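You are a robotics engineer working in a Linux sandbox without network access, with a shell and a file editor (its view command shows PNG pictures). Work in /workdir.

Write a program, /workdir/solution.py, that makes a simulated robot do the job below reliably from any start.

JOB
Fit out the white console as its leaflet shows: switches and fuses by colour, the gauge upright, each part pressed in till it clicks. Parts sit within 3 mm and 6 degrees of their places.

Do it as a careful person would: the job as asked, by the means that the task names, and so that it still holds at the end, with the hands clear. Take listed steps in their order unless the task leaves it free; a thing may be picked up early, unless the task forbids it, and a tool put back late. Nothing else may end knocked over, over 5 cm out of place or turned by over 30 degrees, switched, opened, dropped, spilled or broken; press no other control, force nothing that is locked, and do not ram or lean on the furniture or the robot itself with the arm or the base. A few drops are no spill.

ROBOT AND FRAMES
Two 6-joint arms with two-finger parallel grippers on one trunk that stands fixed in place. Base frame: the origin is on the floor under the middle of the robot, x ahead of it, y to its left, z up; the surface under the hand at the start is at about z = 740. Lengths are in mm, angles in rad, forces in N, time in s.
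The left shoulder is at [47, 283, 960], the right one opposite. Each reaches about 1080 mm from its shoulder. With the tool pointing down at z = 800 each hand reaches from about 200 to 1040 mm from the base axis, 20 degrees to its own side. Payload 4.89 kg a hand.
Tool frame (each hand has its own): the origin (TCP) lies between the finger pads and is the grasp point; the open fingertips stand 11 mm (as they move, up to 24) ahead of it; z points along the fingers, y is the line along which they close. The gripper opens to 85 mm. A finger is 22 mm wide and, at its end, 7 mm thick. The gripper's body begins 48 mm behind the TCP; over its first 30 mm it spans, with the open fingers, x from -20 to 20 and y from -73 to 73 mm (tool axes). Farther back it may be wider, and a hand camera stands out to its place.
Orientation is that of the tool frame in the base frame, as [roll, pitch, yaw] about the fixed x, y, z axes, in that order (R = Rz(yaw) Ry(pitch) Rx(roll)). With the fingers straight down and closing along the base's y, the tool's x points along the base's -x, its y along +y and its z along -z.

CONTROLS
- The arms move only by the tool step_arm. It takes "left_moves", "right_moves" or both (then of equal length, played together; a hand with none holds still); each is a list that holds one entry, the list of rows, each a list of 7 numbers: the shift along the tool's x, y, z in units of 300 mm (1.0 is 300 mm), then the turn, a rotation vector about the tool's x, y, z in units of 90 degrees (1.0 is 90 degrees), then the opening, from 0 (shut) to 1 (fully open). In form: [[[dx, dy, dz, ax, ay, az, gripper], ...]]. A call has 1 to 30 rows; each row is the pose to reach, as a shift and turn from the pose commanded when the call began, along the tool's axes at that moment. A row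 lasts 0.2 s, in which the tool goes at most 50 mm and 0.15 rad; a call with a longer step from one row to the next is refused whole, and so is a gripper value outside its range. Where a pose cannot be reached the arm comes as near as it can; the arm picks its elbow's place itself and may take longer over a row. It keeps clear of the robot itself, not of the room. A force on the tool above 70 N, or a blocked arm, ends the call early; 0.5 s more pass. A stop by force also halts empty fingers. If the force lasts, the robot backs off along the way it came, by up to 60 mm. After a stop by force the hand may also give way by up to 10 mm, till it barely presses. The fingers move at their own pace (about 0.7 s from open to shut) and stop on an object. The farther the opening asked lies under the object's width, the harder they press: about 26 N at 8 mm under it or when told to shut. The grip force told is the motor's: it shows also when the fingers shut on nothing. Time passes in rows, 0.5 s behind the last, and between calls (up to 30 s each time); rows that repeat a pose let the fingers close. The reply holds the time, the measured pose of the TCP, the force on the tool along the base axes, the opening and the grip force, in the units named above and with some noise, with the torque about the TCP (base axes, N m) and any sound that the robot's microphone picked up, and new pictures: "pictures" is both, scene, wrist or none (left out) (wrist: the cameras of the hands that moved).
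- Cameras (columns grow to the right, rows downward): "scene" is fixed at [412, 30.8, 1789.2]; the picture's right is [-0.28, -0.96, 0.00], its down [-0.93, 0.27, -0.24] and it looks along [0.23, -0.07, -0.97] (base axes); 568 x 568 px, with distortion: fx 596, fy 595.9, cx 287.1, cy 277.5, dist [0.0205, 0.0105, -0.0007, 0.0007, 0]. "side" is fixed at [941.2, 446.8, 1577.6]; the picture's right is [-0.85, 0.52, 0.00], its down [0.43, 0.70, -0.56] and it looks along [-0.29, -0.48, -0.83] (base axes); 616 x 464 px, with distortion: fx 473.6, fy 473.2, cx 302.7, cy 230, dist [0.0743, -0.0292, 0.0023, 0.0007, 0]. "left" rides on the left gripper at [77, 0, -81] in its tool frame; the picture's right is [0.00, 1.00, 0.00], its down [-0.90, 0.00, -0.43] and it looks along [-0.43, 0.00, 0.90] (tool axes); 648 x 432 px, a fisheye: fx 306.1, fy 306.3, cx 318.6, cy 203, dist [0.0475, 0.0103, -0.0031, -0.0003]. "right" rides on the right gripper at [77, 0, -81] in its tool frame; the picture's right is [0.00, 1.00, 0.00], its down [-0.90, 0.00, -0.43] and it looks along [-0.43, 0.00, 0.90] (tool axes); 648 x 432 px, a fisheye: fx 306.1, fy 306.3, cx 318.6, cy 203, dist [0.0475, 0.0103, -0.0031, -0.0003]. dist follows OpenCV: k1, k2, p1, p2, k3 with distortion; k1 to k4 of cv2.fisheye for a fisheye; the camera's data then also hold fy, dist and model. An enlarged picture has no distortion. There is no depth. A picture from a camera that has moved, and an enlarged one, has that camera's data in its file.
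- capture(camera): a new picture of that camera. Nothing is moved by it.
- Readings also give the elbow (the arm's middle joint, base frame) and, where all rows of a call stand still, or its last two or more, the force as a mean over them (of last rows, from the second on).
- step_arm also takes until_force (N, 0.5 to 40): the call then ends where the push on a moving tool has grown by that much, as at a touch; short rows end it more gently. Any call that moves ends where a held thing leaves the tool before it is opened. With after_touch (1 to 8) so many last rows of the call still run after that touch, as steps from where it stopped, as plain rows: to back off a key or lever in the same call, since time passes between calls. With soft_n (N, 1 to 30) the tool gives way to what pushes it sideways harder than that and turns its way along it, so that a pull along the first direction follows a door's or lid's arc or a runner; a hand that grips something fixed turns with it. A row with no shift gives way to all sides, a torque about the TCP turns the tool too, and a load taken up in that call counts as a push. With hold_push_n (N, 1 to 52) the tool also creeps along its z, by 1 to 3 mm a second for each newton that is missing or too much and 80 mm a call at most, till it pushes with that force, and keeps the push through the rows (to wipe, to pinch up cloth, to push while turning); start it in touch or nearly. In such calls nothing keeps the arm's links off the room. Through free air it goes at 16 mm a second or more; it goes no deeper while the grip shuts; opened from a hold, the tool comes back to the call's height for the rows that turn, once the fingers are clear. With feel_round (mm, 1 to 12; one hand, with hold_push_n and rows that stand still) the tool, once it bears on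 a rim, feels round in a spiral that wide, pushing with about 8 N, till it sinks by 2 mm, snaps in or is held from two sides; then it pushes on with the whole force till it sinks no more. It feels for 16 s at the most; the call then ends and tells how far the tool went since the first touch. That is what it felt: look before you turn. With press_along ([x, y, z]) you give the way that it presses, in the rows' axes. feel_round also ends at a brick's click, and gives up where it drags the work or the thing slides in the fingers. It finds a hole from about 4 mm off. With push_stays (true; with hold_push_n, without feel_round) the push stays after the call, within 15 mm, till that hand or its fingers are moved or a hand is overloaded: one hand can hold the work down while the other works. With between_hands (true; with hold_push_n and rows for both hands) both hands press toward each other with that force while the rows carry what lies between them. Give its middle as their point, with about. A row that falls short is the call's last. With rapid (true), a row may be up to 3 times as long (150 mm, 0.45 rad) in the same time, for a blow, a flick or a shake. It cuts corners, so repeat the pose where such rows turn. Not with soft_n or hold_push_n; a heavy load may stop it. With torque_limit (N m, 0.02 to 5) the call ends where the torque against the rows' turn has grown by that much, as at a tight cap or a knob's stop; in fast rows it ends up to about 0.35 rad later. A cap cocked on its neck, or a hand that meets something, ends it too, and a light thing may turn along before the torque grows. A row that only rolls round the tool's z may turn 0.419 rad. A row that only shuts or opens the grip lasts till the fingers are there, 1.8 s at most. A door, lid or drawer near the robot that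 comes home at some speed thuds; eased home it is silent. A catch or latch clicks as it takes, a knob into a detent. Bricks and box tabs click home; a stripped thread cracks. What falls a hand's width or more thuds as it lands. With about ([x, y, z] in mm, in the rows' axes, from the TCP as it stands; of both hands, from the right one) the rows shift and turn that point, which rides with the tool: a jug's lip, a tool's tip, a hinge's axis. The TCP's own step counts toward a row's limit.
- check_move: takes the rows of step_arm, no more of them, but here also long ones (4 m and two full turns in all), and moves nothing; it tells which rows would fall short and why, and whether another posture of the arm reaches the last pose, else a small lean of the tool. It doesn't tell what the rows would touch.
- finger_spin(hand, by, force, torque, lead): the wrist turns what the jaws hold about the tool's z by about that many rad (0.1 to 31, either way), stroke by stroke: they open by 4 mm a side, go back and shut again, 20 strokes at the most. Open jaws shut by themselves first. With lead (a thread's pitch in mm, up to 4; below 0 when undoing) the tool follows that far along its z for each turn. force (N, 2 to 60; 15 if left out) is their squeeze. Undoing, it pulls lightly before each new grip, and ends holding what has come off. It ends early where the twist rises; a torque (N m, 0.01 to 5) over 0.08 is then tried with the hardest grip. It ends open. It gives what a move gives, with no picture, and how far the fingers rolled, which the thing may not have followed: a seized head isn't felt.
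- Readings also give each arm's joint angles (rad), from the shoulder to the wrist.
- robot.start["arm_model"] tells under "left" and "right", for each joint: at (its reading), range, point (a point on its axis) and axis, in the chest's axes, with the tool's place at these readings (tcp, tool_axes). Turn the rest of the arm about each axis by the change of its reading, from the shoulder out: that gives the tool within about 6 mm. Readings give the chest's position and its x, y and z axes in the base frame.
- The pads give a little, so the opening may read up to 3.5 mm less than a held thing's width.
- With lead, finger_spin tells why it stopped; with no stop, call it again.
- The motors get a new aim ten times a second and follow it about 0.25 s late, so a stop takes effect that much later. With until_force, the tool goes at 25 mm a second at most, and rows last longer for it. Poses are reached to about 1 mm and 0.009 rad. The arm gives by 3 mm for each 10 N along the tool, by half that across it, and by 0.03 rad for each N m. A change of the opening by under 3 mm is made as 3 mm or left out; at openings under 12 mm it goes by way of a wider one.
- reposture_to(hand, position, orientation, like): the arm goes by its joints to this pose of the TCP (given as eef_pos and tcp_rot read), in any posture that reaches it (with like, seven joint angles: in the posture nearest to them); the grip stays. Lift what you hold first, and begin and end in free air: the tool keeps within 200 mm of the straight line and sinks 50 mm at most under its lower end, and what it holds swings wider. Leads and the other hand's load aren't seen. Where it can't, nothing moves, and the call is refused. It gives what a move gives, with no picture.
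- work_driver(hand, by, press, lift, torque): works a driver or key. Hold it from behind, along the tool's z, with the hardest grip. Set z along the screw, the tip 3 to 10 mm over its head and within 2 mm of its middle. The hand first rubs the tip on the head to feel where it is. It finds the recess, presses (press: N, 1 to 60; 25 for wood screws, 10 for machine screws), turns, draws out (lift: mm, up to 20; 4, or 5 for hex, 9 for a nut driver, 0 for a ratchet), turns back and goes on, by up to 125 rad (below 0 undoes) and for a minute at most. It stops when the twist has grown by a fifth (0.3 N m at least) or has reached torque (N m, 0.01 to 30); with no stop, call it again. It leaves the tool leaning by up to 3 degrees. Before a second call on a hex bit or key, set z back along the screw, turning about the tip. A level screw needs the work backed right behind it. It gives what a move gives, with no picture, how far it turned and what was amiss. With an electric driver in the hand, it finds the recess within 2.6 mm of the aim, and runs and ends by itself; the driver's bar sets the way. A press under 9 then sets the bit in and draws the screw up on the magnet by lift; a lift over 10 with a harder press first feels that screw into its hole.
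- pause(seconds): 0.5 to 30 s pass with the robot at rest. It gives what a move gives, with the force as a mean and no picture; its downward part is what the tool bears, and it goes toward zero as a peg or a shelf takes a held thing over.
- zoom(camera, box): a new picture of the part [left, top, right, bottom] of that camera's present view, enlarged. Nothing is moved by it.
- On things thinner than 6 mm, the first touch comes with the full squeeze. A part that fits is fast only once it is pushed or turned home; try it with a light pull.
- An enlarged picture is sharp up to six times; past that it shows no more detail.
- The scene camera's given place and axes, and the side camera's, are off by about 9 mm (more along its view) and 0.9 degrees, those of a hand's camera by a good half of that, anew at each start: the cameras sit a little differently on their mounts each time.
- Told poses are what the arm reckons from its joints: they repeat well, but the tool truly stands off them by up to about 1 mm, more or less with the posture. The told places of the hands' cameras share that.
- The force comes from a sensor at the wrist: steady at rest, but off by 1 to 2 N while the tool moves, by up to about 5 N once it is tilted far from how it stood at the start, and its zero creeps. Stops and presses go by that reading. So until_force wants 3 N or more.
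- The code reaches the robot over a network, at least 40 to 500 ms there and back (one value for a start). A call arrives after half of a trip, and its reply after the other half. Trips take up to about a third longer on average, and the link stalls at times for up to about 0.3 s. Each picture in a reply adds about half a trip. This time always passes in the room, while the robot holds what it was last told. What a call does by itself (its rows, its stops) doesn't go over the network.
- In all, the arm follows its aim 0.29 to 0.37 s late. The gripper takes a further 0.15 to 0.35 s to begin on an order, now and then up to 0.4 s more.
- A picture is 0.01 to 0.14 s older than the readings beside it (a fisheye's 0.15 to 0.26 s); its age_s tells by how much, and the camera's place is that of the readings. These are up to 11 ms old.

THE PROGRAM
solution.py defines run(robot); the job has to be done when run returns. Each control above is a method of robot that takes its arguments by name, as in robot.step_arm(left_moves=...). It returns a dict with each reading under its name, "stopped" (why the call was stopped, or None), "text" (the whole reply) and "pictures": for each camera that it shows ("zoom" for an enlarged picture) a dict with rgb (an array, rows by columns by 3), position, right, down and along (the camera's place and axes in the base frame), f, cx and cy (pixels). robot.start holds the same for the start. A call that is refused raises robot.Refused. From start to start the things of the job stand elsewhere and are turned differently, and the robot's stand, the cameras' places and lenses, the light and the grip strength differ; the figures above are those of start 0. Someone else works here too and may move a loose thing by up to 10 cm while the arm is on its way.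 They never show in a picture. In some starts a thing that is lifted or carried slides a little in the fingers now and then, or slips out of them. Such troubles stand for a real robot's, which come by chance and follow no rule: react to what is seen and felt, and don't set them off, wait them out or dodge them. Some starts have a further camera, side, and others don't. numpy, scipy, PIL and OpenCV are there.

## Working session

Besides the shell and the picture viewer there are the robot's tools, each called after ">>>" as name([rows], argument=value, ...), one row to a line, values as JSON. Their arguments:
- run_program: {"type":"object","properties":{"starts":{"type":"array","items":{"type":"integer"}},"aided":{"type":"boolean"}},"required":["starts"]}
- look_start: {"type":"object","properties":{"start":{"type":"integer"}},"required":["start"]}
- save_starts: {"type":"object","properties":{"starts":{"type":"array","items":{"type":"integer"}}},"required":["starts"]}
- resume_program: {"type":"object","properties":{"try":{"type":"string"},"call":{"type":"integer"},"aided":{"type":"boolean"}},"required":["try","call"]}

Start 0 reads:
clock: 0.0
left_eef_pos: [504.3, 245.0, 1054.5]
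left_tcp_rot: [-3.141, -0.002, -3.141]
left_force: [0.0, 0.0, 0.0]
left_wrist_torque: [0.0, 0.0, 0.0]
left_finger_gap: 85.3
left_grasp_force: 0.0
left_joint angles: [0.091, -0.054, 0.0, 1.852, 1.794, 1.571, 0.091]
left_elbow: [35.7, 415.0, 1384.1]
right_eef_pos: [640.4, -277.2, 1016.5]
right_tcp_rot: [-3.142, 0.0, 3.142]
right_force: [0.0, 0.0, 0.0]
right_wrist_torque: [0.0, 0.0, 0.0]
right_finger_gap: 85.3
right_grasp_force: 0.1
right_joint angles: [0.016, 0.255, 0.0, 1.607, 1.862, 1.571, 0.014]
right_elbow: [167.1, -411.0, 1371.0]
chest position: [-0.0, -0.2, 960.0]
chest axes: [[1.0, 0.0, 0.0], [0.0, 1.0, 0.0], [0.0, 0.0, 1.0]]
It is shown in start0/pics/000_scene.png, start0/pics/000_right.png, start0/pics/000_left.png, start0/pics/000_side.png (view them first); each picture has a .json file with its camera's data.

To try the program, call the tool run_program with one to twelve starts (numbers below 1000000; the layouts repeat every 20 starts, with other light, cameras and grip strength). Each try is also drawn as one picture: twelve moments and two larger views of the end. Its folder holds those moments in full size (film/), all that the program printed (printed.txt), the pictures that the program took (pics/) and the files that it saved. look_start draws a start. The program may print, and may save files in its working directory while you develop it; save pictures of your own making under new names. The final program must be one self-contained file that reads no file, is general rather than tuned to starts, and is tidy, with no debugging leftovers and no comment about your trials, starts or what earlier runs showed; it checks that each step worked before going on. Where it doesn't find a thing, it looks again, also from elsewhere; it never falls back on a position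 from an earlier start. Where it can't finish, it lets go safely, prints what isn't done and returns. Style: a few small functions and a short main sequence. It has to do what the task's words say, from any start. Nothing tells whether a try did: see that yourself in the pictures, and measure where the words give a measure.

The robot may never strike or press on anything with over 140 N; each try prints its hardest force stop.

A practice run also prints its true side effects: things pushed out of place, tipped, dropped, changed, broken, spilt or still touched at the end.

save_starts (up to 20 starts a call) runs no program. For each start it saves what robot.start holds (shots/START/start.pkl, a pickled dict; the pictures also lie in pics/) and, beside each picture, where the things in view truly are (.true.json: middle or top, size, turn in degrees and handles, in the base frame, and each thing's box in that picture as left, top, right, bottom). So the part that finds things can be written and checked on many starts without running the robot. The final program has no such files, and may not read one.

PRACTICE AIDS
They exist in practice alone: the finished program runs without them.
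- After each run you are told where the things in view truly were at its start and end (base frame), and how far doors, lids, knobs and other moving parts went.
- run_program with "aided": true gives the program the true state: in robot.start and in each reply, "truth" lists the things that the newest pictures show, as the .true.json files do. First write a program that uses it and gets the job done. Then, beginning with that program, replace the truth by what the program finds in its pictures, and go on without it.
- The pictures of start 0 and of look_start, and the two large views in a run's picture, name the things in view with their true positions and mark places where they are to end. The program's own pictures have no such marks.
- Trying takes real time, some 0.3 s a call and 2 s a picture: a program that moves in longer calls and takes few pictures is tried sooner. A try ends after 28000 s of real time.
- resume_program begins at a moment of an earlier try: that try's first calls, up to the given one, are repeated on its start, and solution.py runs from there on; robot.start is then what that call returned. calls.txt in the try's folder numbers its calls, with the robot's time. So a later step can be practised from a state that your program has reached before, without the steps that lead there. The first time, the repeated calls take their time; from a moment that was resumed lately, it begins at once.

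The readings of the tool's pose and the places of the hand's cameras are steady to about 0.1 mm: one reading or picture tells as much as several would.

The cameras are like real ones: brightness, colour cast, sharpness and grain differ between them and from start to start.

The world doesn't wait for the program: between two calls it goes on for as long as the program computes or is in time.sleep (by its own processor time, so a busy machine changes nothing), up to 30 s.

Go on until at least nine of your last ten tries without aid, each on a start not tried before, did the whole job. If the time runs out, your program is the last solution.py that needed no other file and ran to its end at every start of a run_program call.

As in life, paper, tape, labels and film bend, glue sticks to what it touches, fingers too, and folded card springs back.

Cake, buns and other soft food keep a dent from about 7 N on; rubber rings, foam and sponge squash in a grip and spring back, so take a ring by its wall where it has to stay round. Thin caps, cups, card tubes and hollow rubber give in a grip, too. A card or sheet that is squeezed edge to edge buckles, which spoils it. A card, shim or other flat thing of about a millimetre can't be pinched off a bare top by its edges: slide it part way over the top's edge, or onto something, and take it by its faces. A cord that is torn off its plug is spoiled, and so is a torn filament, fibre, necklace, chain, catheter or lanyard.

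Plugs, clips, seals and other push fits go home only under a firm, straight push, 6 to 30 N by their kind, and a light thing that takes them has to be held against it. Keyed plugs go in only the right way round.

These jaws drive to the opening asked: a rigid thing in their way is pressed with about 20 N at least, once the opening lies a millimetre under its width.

```bash
cd /workdir; ls -laR . | head -50; for f in start0/pics/*.json; do echo $f; cat $f; echo; done; nproc; free -g; python3 -c "import cv2, scipy, numpy; print(cv2.__version__, scipy.__version__, numpy.__version__)"; pip list 2>/dev/null
```

```text
.:
total 16
drwxr-xr-x  4 agent agent 4096 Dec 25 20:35 .
drwxr-xr-x 22 root  root  4096 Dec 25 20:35 ..
drwxr-xr-x  2 agent agent 4096 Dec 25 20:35 pics
drwxr-xr-x  3 agent agent 4096 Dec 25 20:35 start0

./pics:
total 8
drwxr-xr-x 2 agent agent 4096 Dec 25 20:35 .
drwxr-xr-x 4 agent agent 4096 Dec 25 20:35 ..

./start0:
total 12
drwxr-xr-x 3 agent agent 4096 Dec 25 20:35 .
drwxr-xr-x 4 agent agent 4096 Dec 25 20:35 ..
drwxr-xr-x 2 agent agent 4096 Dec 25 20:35 pics

./start0/pics:
total 1692
drwxr-xr-x 2 agent agent   4096 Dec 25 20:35 .
drwxr-xr-x 3 agent agent   4096 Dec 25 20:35 ..
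-rw-r--r-- 1 agent agent    271 Jan  1  1970 000_left.json
-rw-r--r-- 1 agent agent 395412 Jan  1  1970 000_left.png
-rw-r--r-- 1 agent agent    269 Jan  1  1970 000_right.json
-rw-r--r-- 1 agent agent 385074 Jan  1  1970 000_right.png
-rw-r--r-- 1 agent agent    273 Jan  1  1970 000_scene.json
-rw-r--r-- 1 agent agent 446860 Jan  1  1970 000_scene.png
-rw-r--r-- 1 agent agent    274 Jan  1  1970 000_side.json
-rw-r--r-- 1 agent agent 467084 Jan  1  1970 000_side.png
start0/pics/000_left.json
{"position": [427.3, 244.7, 1136.0], "right": [-0.0002, 1.0, 0.0014], "down": [0.9037, -0.0005, 0.4282], "along": [0.4282, 0.0014, -0.9037], "f": 306.1, "cx": 318.6, "cy": 203.0, "fy": 306.3, "dist": [0.0475, 0.0103, -0.0031, -0.0003], "model": "fisheye", "age_s": 0.163}
start0/pics/000_right.json
{"position": [563.1, -276.7, 1098.0], "right": [-0.0004, 1.0, 0.0009], "down": [0.9031, -0.0, 0.4295], "along": [0.4295, 0.0009, -0.9031], "f": 306.1, "cx": 318.6, "cy": 203.0, "fy": 306.3, "dist": [0.0475, 0.0103, -0.0031, -0.0003], "model": "fisheye", "age_s": 0.226}
start0/pics/000_scene.json
{"position": [412.0, 30.8, 1789.2], "right": [-0.2783, -0.9605, 0.0], "down": [-0.933, 0.2703, -0.2376], "along": [0.2282, -0.0661, -0.9714], "f": 596.0, "cx": 287.1, "cy": 277.5, "fy": 595.9, "dist": [0.0205, 0.0105, -0.0007, 0.0007, 0], "model": "radial", "age_s": 0.042}
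start0/pics/000_side.json
{"position": [941.2, 446.8, 1577.6], "right": [-0.8521, 0.5234, 0.0], "down": [0.4328, 0.7045, -0.5625], "along": [-0.2945, -0.4793, -0.8268], "f": 473.6, "cx": 302.7, "cy": 230.0, "fy": 473.2, "dist": [0.0743, -0.0292, 0.0023, 0.0007, 0], "model": "radial", "age_s": 0.043}
2
               total        used        free      shared  buff/cache   available
Mem:               3           0           3           0           0           3
Swap:              0           0           0
4.12.0 1.16.1 2.3.5
```

View /workdir/start0/pics/000_scene.png

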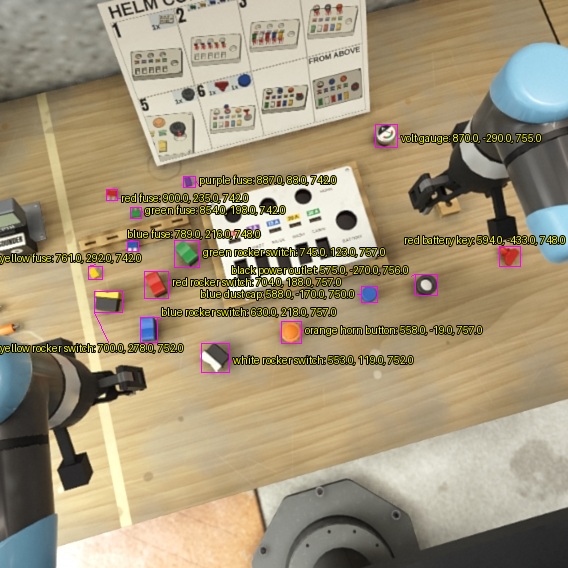

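View /workdir/start0/pics/000_right.png

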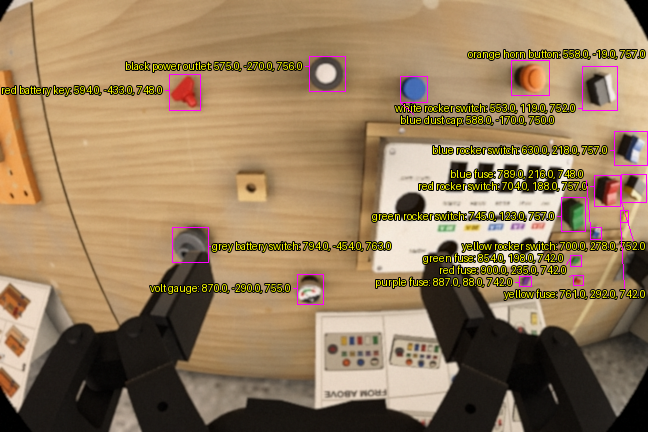

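View /workdir/start0/pics/000_left.png

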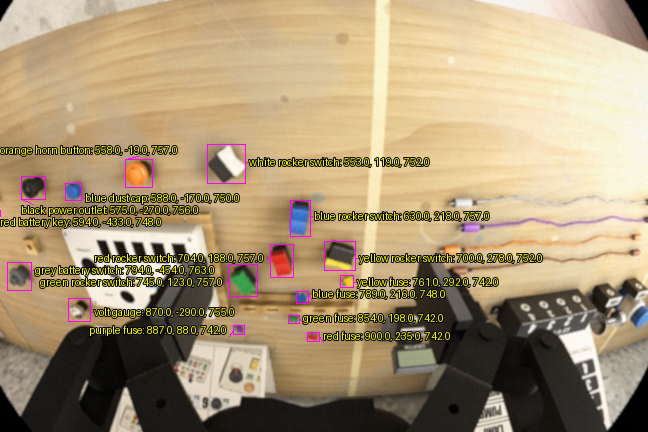

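View /workdir/start0/pics/000_side.png

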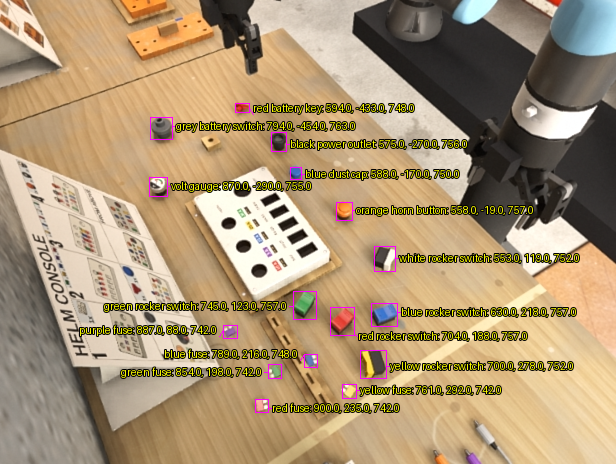

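>>> save_starts(starts=[0,1,2,3,4,5,6,7,8,9,10,11,12,13,14,15,16,17,18,19])

```text
shots/0: start.pkl, pics/000_scene.true.json, pics/000_right.true.json, pics/000_left.true.json, pics/000_side.true.json
shots/1: start.pkl, pics/000_scene.true.json, pics/000_right.true.json, pics/000_left.true.json, pics/000_side.true.json
shots/2: start.pkl, pics/000_scene.true.json, pics/000_right.true.json, pics/000_left.true.json, pics/000_side.true.json
shots/3: start.pkl, pics/000_scene.true.json, pics/000_right.true.json, pics/000_left.true.json, pics/000_side.true.json
shots/4: start.pkl, pics/000_scene.true.json, pics/000_right.true.json, pics/000_left.true.json, pics/000_side.true.json
shots/5: start.pkl, pics/000_scene.true.json, pics/000_right.true.json, pics/000_left.true.json, pics/000_side.true.json
shots/6: start.pkl, pics/000_scene.true.json, pics/000_right.true.json, pics/000_left.true.json, pics/000_side.true.json
shots/7: start.pkl, pics/000_scene.true.json, pics/000_right.true.json, pics/000_left.true.json, pics/000_side.true.json
shots/8: start.pkl, pics/000_scene.true.json, pics/000_right.true.json, pics/000_left.true.json, pics/000_side.true.json
shots/9: start.pkl, pics/000_scene.true.json, pics/000_right.true.json, pics/000_left.true.json, pics/000_side.true.json
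shots/10: start.pkl, pics/000_scene.true.json, pics/000_right.true.json, pics/000_left.true.json, pics/000_side.true.json
shots/11: start.pkl, pics/000_scene.true.json, pics/000_right.true.json, pics/000_left.true.json, pics/000_side.true.json
shots/12: start.pkl, pics/000_scene.true.json, pics/000_right.true.json, pics/000_left.true.json, pics/000_side.true.json
shots/13: start.pkl, pics/000_scene.true.json, pics/000_right.true.json, pics/000_left.true.json, pics/000_side.true.json
shots/14: start.pkl, pics/000_scene.true.json, pics/000_right.true.json, pics/000_left.true.json, pics/000_side.true.json
shots/15: start.pkl, pics/000_scene.true.json, pics/000_right.true.json, pics/000_left.true.json, pics/000_side.true.json
shots/16: start.pkl, pics/000_scene.true.json, pics/000_right.true.json, pics/000_left.true.json, pics/000_side.true.json
shots/17: start.pkl, pics/000_scene.true.json, pics/000_right.true.json, pics/000_left.true.json, pics/000_side.true.json
shots/18: start.pkl, pics/000_scene.true.json, pics/000_right.true.json, pics/000_left.true.json, pics/000_side.true.json
shots/19: start.pkl, pics/000_scene.true.json, pics/000_right.true.json, pics/000_left.true.json, pics/000_side.true.json
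```

```bash
cd /workdir; ls -R shots/0; cat shots/0/pics/000_scene.true.json; echo; python3 -c "
import pickle
d=pickle.load(open('shots/0/start.pkl','rb'))
for k,v in d.items():
    if k=='pictures':
        for c,p in v.items(): print(c,{a:(b if a!='rgb' else b.shape) for a,b in p.items()})
    else: print(k,repr(v))
"; which gcc g++ cc; python3 --version; python3 -c "import numba" ; python3 -c "import torch"; python3 -c "import matplotlib"; python3 -c "import sklearn"
```

```text
shots/0:
pics
start.pkl

shots/0/pics:
000_left.json
000_left.png
000_left.true.json
000_right.json
000_right.png
000_right.true.json
000_scene.json
000_scene.png
000_scene.true.json
000_side.json
000_side.png
000_side.true.json
{"time_s": 0.0, "things": [{"name": "green rocker switch", "centre": [745.0, 123.0, 757.0], "size": [24.0, 42.0, 34.0], "yaw": -64.0, "tilt": 0, "foot_top_z": [740.0, 774.0], "box": [174, 240, 199, 267]}, {"name": "white rocker switch", "centre": [553.0, 119.0, 752.0], "size": [24.0, 42.0, 34.0], "yaw": -56.0, "tilt": 84, "foot_top_z": [738.0, 765.0], "box": [201, 343, 229, 372]}, {"name": "red rocker switch", "centre": [704.0, 188.0, 757.0], "size": [24.0, 42.0, 34.0], "yaw": -77.0, "tilt": 0, "foot_top_z": [740.0, 774.0], "box": [144, 271, 168, 298]}, {"name": "blue rocker switch", "centre": [630.0, 218.0, 757.0], "size": [24.0, 42.0, 34.0], "yaw": -99.0, "tilt": 0, "foot_top_z": [740.0, 774.0], "box": [140, 317, 157, 342]}, {"name": "yellow rocker switch", "centre": [700.0, 278.0, 752.0], "size": [24.0, 42.0, 34.0], "yaw": 160.0, "tilt": 84, "foot_top_z": [738.0, 765.0], "box": [94, 291, 122, 312]}, {"name": "red fuse", "centre": [900.0, 235.0, 742.0], "size": [19.0, 5.0, 19.0], "yaw": 70.0, "tilt": 87, "foot_top_z": [739.0, 745.0], "box": [106, 189, 117, 200]},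 {"name": "purple fuse", "centre": [887.0, 88.0, 742.0], "size": [19.0, 5.0, 19.0], "yaw": 180.0, "tilt": 87, "foot_top_z": [739.0, 745.0], "box": [183, 176, 195, 187]}, {"name": "blue fuse", "centre": [789.0, 216.0, 748.0], "size": [19.0, 5.0, 19.0], "yaw": 76.0, "tilt": 87, "foot_top_z": [745.0, 751.0], "box": [127, 241, 138, 251]}, {"name": "yellow fuse", "centre": [761.0, 292.0, 742.0], "size": [19.0, 5.0, 19.0], "yaw": -159.0, "tilt": 87, "foot_top_z": [739.0, 745.0], "box": [88, 266, 102, 279]}, {"name": "green fuse", "centre": [854.0, 198.0, 742.0], "size": [19.0, 5.0, 19.0], "yaw": -97.0, "tilt": 87, "foot_top_z": [739.0, 745.0], "box": [130, 207, 141, 218]}, {"name": "volt gauge", "centre": [870.0, -290.0, 755.0], "size": [37.0, 37.0, 31.0], "yaw": 113.0, "tilt": 0, "foot_top_z": [740.0, 771.0], "box": [375, 124, 397, 147]}, {"name": "black power outlet", "centre": [575.0, -270.0, 756.0], "size": [36.0, 34.0, 32.0], "yaw": 51.0, "tilt": 0, "foot_top_z": [740.0, 772.0], "box": [415, 274, 437, 295]}, {"name": "blue dust cap", "centre": [588.0, -170.0, 750.0], "size": [27.0, 27.0, 20.0], "yaw": -175.0, "tilt": 0, "foot_top_z": [740.0, 759.0], "box": [361, 286, 377, 302]}, {"name": "orange horn button", "centre": [558.0, -19.0, 757.0], "size": [35.0, 35.0, 35.0], "yaw": 128.0, "tilt": 0, "foot_top_z": [740.0, 775.0], "box": [281, 321, 301, 343]}, {"name": "grey battery switch", "centre": [794.0, -454.0, 763.0], "size": [48.0, 48.0, 47.0], "yaw": 57.0, "tilt": 0, "foot_top_z": [740.0, 787.0]}, {"name": "red battery key", "centre": [594.0, -433.0, 748.0], "size": [34.0, 18.0, 35.0], "yaw": -50.0, "tilt": 109, "foot_top_z": [734.0, 762.0], "box": [499, 246, 520, 266]}]}
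stopped None
text 'clock: 0.0\nleft_eef_pos: [504.3, 245.0, 1054.5]\nleft_tcp_rot: [-3.141, -0.002, -3.141]\nleft_force: [0.0, 0.0, 0.0]\nleft_wrist_torque: [0.0, 0.0, 0.0]\nleft_finger_gap: 85.3\nleft_grasp_force: 0.0\nleft_joint angles: [0.091, -0.054, 0.0, 1.852, 1.794, 1.571, 0.091]\nleft_elbow: [35.7, 415.0, 1384.1]\nright_eef_pos: [640.4, -277.2, 1016.5]\nright_tcp_rot: [-3.142, 0.0, 3.142]\nright_force: [0.0, 0.0, 0.0]\nright_wrist_torque: [0.0, 0.0, 0.0]\nright_finger_gap: 85.3\nright_grasp_force: 0.1\nright_joint angles: [0.016, 0.255, 0.0, 1.607, 1.862, 1.571, 0.014]\nright_elbow: [167.1, -411.0, 1371.0]\nchest position: [-0.0, -0.2, 960.0]\nchest axes: [[1.0, 0.0, 0.0], [0.0, 1.0, 0.0], [0.0, 0.0, 1.0]]'
clock 0.0
left_eef_pos [504.3, 245.0, 1054.5]
left_tcp_rot [-3.141, -0.002, -3.141]
left_force [0.0, 0.0, 0.0]
left_wrist_torque [0.0, 0.0, 0.0]
left_finger_gap 85.3
left_grasp_force 0.0
left_joint angles [0.091, -0.054, 0.0, 1.852, 1.794, 1.571, 0.091]
left_elbow [35.7, 415.0, 1384.1]
right_eef_pos [640.4, -277.2, 1016.5]
right_tcp_rot [-3.142, 0.0, 3.142]
right_force [0.0, 0.0, 0.0]
right_wrist_torque [0.0, 0.0, 0.0]
right_finger_gap 85.3
right_grasp_force 0.1
right_joint angles [0.016, 0.255, 0.0, 1.607, 1.862, 1.571, 0.014]
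right_elbow [167.1, -411.0, 1371.0]
chest position [-0.0, -0.2, 960.0]
chest axes [[1.0, 0.0, 0.0], [0.0, 1.0, 0.0], [0.0, 0.0, 1.0]]
scene {'position': array([ 412. ,   30.8, 1789.2]), 'right': array([-0.2783, -0.9605,  0.    ]), 'down': array([-0.933 ,  0.2703, -0.2376]), 'along': array([ 0.2282, -0.0661, -0.9714]), 'f': 596.0, 'cx': 287.1, 'cy': 277.5, 'fy': 595.9, 'dist': array([ 0.0205,  0.0105, -0.0007,  0.0007,  0.    ]), 'model': 'radial', 'age_s': 0.042, 'rgb': (568, 568, 3)}
right {'position': array([ 563.1, -276.7, 1098. ]), 'right': array([-4.e-04,  1.e+00,  9.e-04]), 'down': array([ 0.9031, -0.    ,  0.4295]), 'along': array([ 4.295e-01,  9.000e-04, -9.031e-01]), 'f': 306.1, 'cx': 318.6, 'cy': 203.0, 'fy': 306.3, 'dist': array([ 0.0475,  0.0103, -0.0031, -0.0003]), 'model': 'fisheye', 'age_s': 0.226, 'rgb': (432, 648, 3)}
left {'position': array([ 427.3,  244.7, 1136. ]), 'right': array([-2.0e-04,  1.0e+00,  1.4e-03]), 'down': array([ 9.037e-01, -5.000e-04,  4.282e-01]), 'along': array([ 0.4282,  0.0014, -0.9037]), 'f': 306.1, 'cx': 318.6, 'cy': 203.0, 'fy': 306.3, 'dist': array([ 0.0475,  0.0103, -0.0031, -0.0003]), 'model': 'fisheye', 'age_s': 0.163, 'rgb': (432, 648, 3)}
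side {'position': array([ 941.2,  446.8, 1577.6]), 'right': array([-0.8521,  0.5234,  0.    ]), 'down': array([ 0.4328,  0.7045, -0.5625]), 'along': array([-0.2945, -0.4793, -0.8268]), 'f': 473.6, 'cx': 302.7, 'cy': 230.0, 'fy': 473.2, 'dist': array([ 0.0743, -0.0292,  0.0023,  0.0007,  0.    ]), 'model': 'radial', 'age_s': 0.043, 'rgb': (464, 616, 3)}
arm_model {'left': {'at': [0.09111, -0.05498, 0.0, 1.8511, 1.7949, 1.5708, 0.09146], 'range': [[-2.96706, 2.96706], [-1.65806, 1.95477], [0.0, 0.0], [0.03491, 2.86234], [-1.15192, 4.76475], [-2.96706, 2.96706], [-3.05433, 3.05433]], 'point': [[60.0, 420.0, 0.0], [47.5, 282.6, 0.0], [47.5, 282.6, 0.0], [36.1, 415.1, 424.4], [416.6, 380.4, 336.7], [405.1, 253.9, 336.7], [504.5, 244.8, 236.6]], 'axis': [[0.0, 0.0, -1.0], [0.0909, 0.9959, 0.0], [0.0, 0.0, 0.0], [0.0909, 0.9959, 0.0], [-0.0909, -0.9959, 0.0], [0.9959, -0.0909, -0.0012], [0.0012, -0.0002, 1.0]], 'slides': [False, False, False, False, False, False, False], 'tcp': [504.4, 244.9, 94.6], 'tool_axes': [[-1.0, -0.0004, 0.0012], [-0.0004, 1.0, 0.0002], [-0.0012, 0.0002, -1.0]]}, 'right': {'at': [0.01536, 0.25447, 0.0, 1.60815, 1.86296, 1.57097, 0.01449], 'range': [[-2.96706, 2.96706], [-1.65806, 1.95477], [0.0, 0.0], [0.03491, 2.86234], [-1.15192, 4.76475], [-2.96706, 2.96706], [-3.05433, 3.05433]], 'point': [[60.0, -420.0, 0.0], [57.9, -282.0, 0.0], [57.9, -282.0, 0.0], [166.9, -411.4, 411.3], [542.3, -405.6, 298.6], [540.3, -278.6, 298.6], [640.3, -277.1, 198.6]], 'axis': [[0.0, 0.0, 1.0], [-0.0153, 0.9999, 0.0], [0.0, 0.0, 0.0], [-0.0153, 0.9999, 0.0], [0.0153, -0.9999, 0.0], [-0.9999, -0.0153, -0.0004], [0.0004, -0.0001, -1.0]], 'slides': [False, False, False, False, False, False, False], 'tcp': [640.4, -277.1, 56.6], 'tool_axes': [[-1.0, -0.0008, -0.0004], [-0.0008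, 1.0, -0.0001], [0.0004, -0.0001, -1.0]]}}
Python 3.13.15which: no gcc in (/usr/local/sbin:/usr/local/bin:/usr/sbin:/usr/bin:/sbin:/bin)
which: no g++ in (/usr/local/sbin:/usr/local/bin:/usr/sbin:/usr/bin:/sbin:/bin)
which: no cc in (/usr/local/sbin:/usr/local/bin:/usr/sbin:/usr/bin:/sbin:/bin)
Traceback (most recent call last):
  File "<string>", line 1, in <module>
    import numba
ModuleNotFoundError: No module named 'numba'
Traceback (most recent call last):
  File "<string>", line 1, in <module>
    import torch
ModuleNotFoundError: No module named 'torch'
Traceback (most recent call last):
  File "<string>", line 1, in <module>
    import matplotlib
ModuleNotFoundError: No module named 'matplotlib'
Traceback (most recent call last):
  File "<string>", line 1, in <module>
    import sklearn
ModuleNotFoundError: No module named 'sklearn'
```

```bash
cd /workdir; mkdir -p tmp; cat > tmp/m.py <<'E'
import pickle,json,cv2,numpy as np
ims=[]
for s in range(20):
    d=pickle.load(open(f'shots/{s}/start.pkl','rb'))
    im=d['pictures']['scene']['rgb'].copy()
    cv2.putText(im,str(s),(5,25),0,1,(255,0,0),2)
    ims.append(im)
    print(s,list(d['pictures']),d['pictures']['scene']['position'],d['pictures']['scene']['rgb'].shape,d['pictures']['scene']['f'],d['left_eef_pos'],d['right_eef_pos'],d['chest position'],d['pictures']['left']['f'],d['pictures']['left']['rgb'].shape)
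for k in range(4):
    x=[cv2.resize(i,(568,568)) for i in ims[k*6:k*6+6]]
    while len(x)<6:x.append(x[0]*0)
    cv2.imwrite(f'tmp/m{k}.png',np.vstack([np.hstack(x[:3]),np.hstack(x[3:])])[...,::-1])
E
python3 tmp/m.py
```

```text
0 ['scene', 'right', 'left', 'side'] [ 412.    30.8 1789.2] (568, 568, 3) 596.0 [504.3, 245.0, 1054.5] [640.4, -277.2, 1016.5] [-0.0, -0.2, 960.0] 306.1 (432, 648, 3)
1 ['scene', 'right', 'left', 'side'] [ 336.2  -59.2 1852.9] (568, 568, 3) 568.9 [615.1, 224.6, 1047.9] [529.8, -185.5, 1093.2] [0.1, -0.0, 960.1] 306.1 (432, 648, 3)
2 ['scene', 'right', 'left', 'side'] [ 107.9  -91.2 2165.3] (568, 568, 3) 774.2 [537.1, 159.9, 1040.0] [532.9, -261.4, 1069.8] [-0.0, -0.0, 959.9] 306.1 (432, 648, 3)
3 ['scene', 'right', 'left', 'side'] [ 300.   330.5 1837.2] (568, 568, 3) 561.1 [612.8, 521.5, 1099.6] [559.5, -35.5, 1065.1] [-0.0, -0.1, 960.0] 306.1 (432, 648, 3)
4 ['scene', 'right', 'left', 'side'] [ 339.1  268.  1747.3] (568, 568, 3) 574.4 [589.9, 391.3, 1036.8] [539.3, -152.7, 1090.0] [-0.0, -0.0, 959.8] 306.1 (432, 648, 3)
5 ['scene', 'right', 'left', 'side'] [ 532.7  192.9 2166.5] (568, 568, 3) 707.5 [637.4, 364.3, 1049.8] [598.2, -114.5, 1095.0] [0.1, -0.0, 959.8] 306.1 (432, 648, 3)
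6 ['scene', 'right', 'left', 'side'] [ 403.    81.2 1800.4] (568, 568, 3) 688.8 [631.1, 356.9, 1075.7] [532.0, -176.9, 1098.9] [0.1, 0.1, 959.8] 306.1 (432, 648, 3)
7 ['scene', 'right', 'left', 'side'] [ 265.   133.2 1845.7] (568, 568, 3) 641.5 [530.6, 313.1, 1001.5] [615.8, -185.1, 1039.0] [-0.1, 0.0, 960.1] 306.1 (432, 648, 3)
8 ['scene', 'right', 'left', 'side'] [ 428.3  -35.3 1826.7] (568, 568, 3) 666.2 [683.8, 379.5, 1047.6] [548.7, -115.7, 1029.1] [-0.2, -0.0, 960.0] 306.1 (432, 648, 3)
9 ['scene', 'right', 'left', 'side'] [ 241.2  246.1 1791.1] (568, 568, 3) 672.1 [504.6, 494.2, 1076.0] [558.4, -49.1, 1043.6] [-0.0, 0.2, 960.1] 306.1 (432, 648, 3)
10 ['scene', 'right', 'left', 'side'] [ 409.4  362.  1768.9] (568, 568, 3) 552.7 [628.3, 458.9, 1092.1] [541.2, -144.7, 1067.5] [0.1, 0.2, 959.9] 306.1 (432, 648, 3)
11 ['scene', 'right', 'left', 'side'] [ 326.2  409.3 2105.2] (568, 568, 3) 774.2 [571.9, 427.6, 1089.9] [594.8, -70.9, 1064.1] [-0.2, -0.1, 959.8] 306.1 (432, 648, 3)
12 ['scene', 'right', 'left', 'side'] [ 254.7  164.3 1770.3] (568, 568, 3) 647.2 [685.4, 354.1, 998.1] [591.8, -134.4, 1024.5] [0.2, -0.0, 960.0] 306.1 (432, 648, 3)
13 ['scene', 'right', 'left', 'side'] [ 233.   230.5 2136.5] (568, 568, 3) 688.0 [594.0, 310.6, 1022.2] [553.1, -91.5, 1020.4] [-0.1, -0.2, 959.8] 306.1 (432, 648, 3)
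14 ['scene', 'right', 'left', 'side'] [ 307.3  -37.4 1855.8] (568, 568, 3) 611.8 [575.1, 216.9, 1071.3] [534.0, -169.8, 1095.8] [-0.2, 0.0, 959.9] 306.1 (432, 648, 3)
15 ['scene', 'right', 'left', 'side'] [ 496.6  115.3 1739.7] (568, 568, 3) 527.0 [502.2, 401.0, 1018.6] [554.3, -84.7, 1031.7] [-0.2, -0.0, 960.0] 306.1 (432, 648, 3)
16 ['scene', 'right', 'left', 'side'] [ 234.9  253.2 1841.9] (568, 568, 3) 565.6 [619.6, 366.8, 1025.8] [661.5, -177.7, 1014.8] [0.0, 0.1, 960.1] 306.1 (432, 648, 3)
17 ['scene', 'right', 'left', 'side'] [ 292.2  112.8 1764. ] (568, 568, 3) 619.4 [598.9, 288.4, 1000.6] [545.2, -127.0, 1043.1] [-0.1, 0.0, 960.0] 306.1 (432, 648, 3)
18 ['scene', 'right', 'left', 'side'] [ 834.7 -162.9 2131.8] (568, 568, 3) 709.7 [605.6, 221.8, 1081.3] [611.4, -274.5, 1040.1] [0.1, 0.1, 959.8] 306.1 (432, 648, 3)
19 ['scene', 'right', 'left', 'side'] [ 349.5  146.1 1852.9] (568, 568, 3) 637.3 [521.1, 456.5, 1087.9] [549.7, -110.5, 1064.1] [0.1, -0.0, 960.0] 306.1 (432, 648, 3)
```

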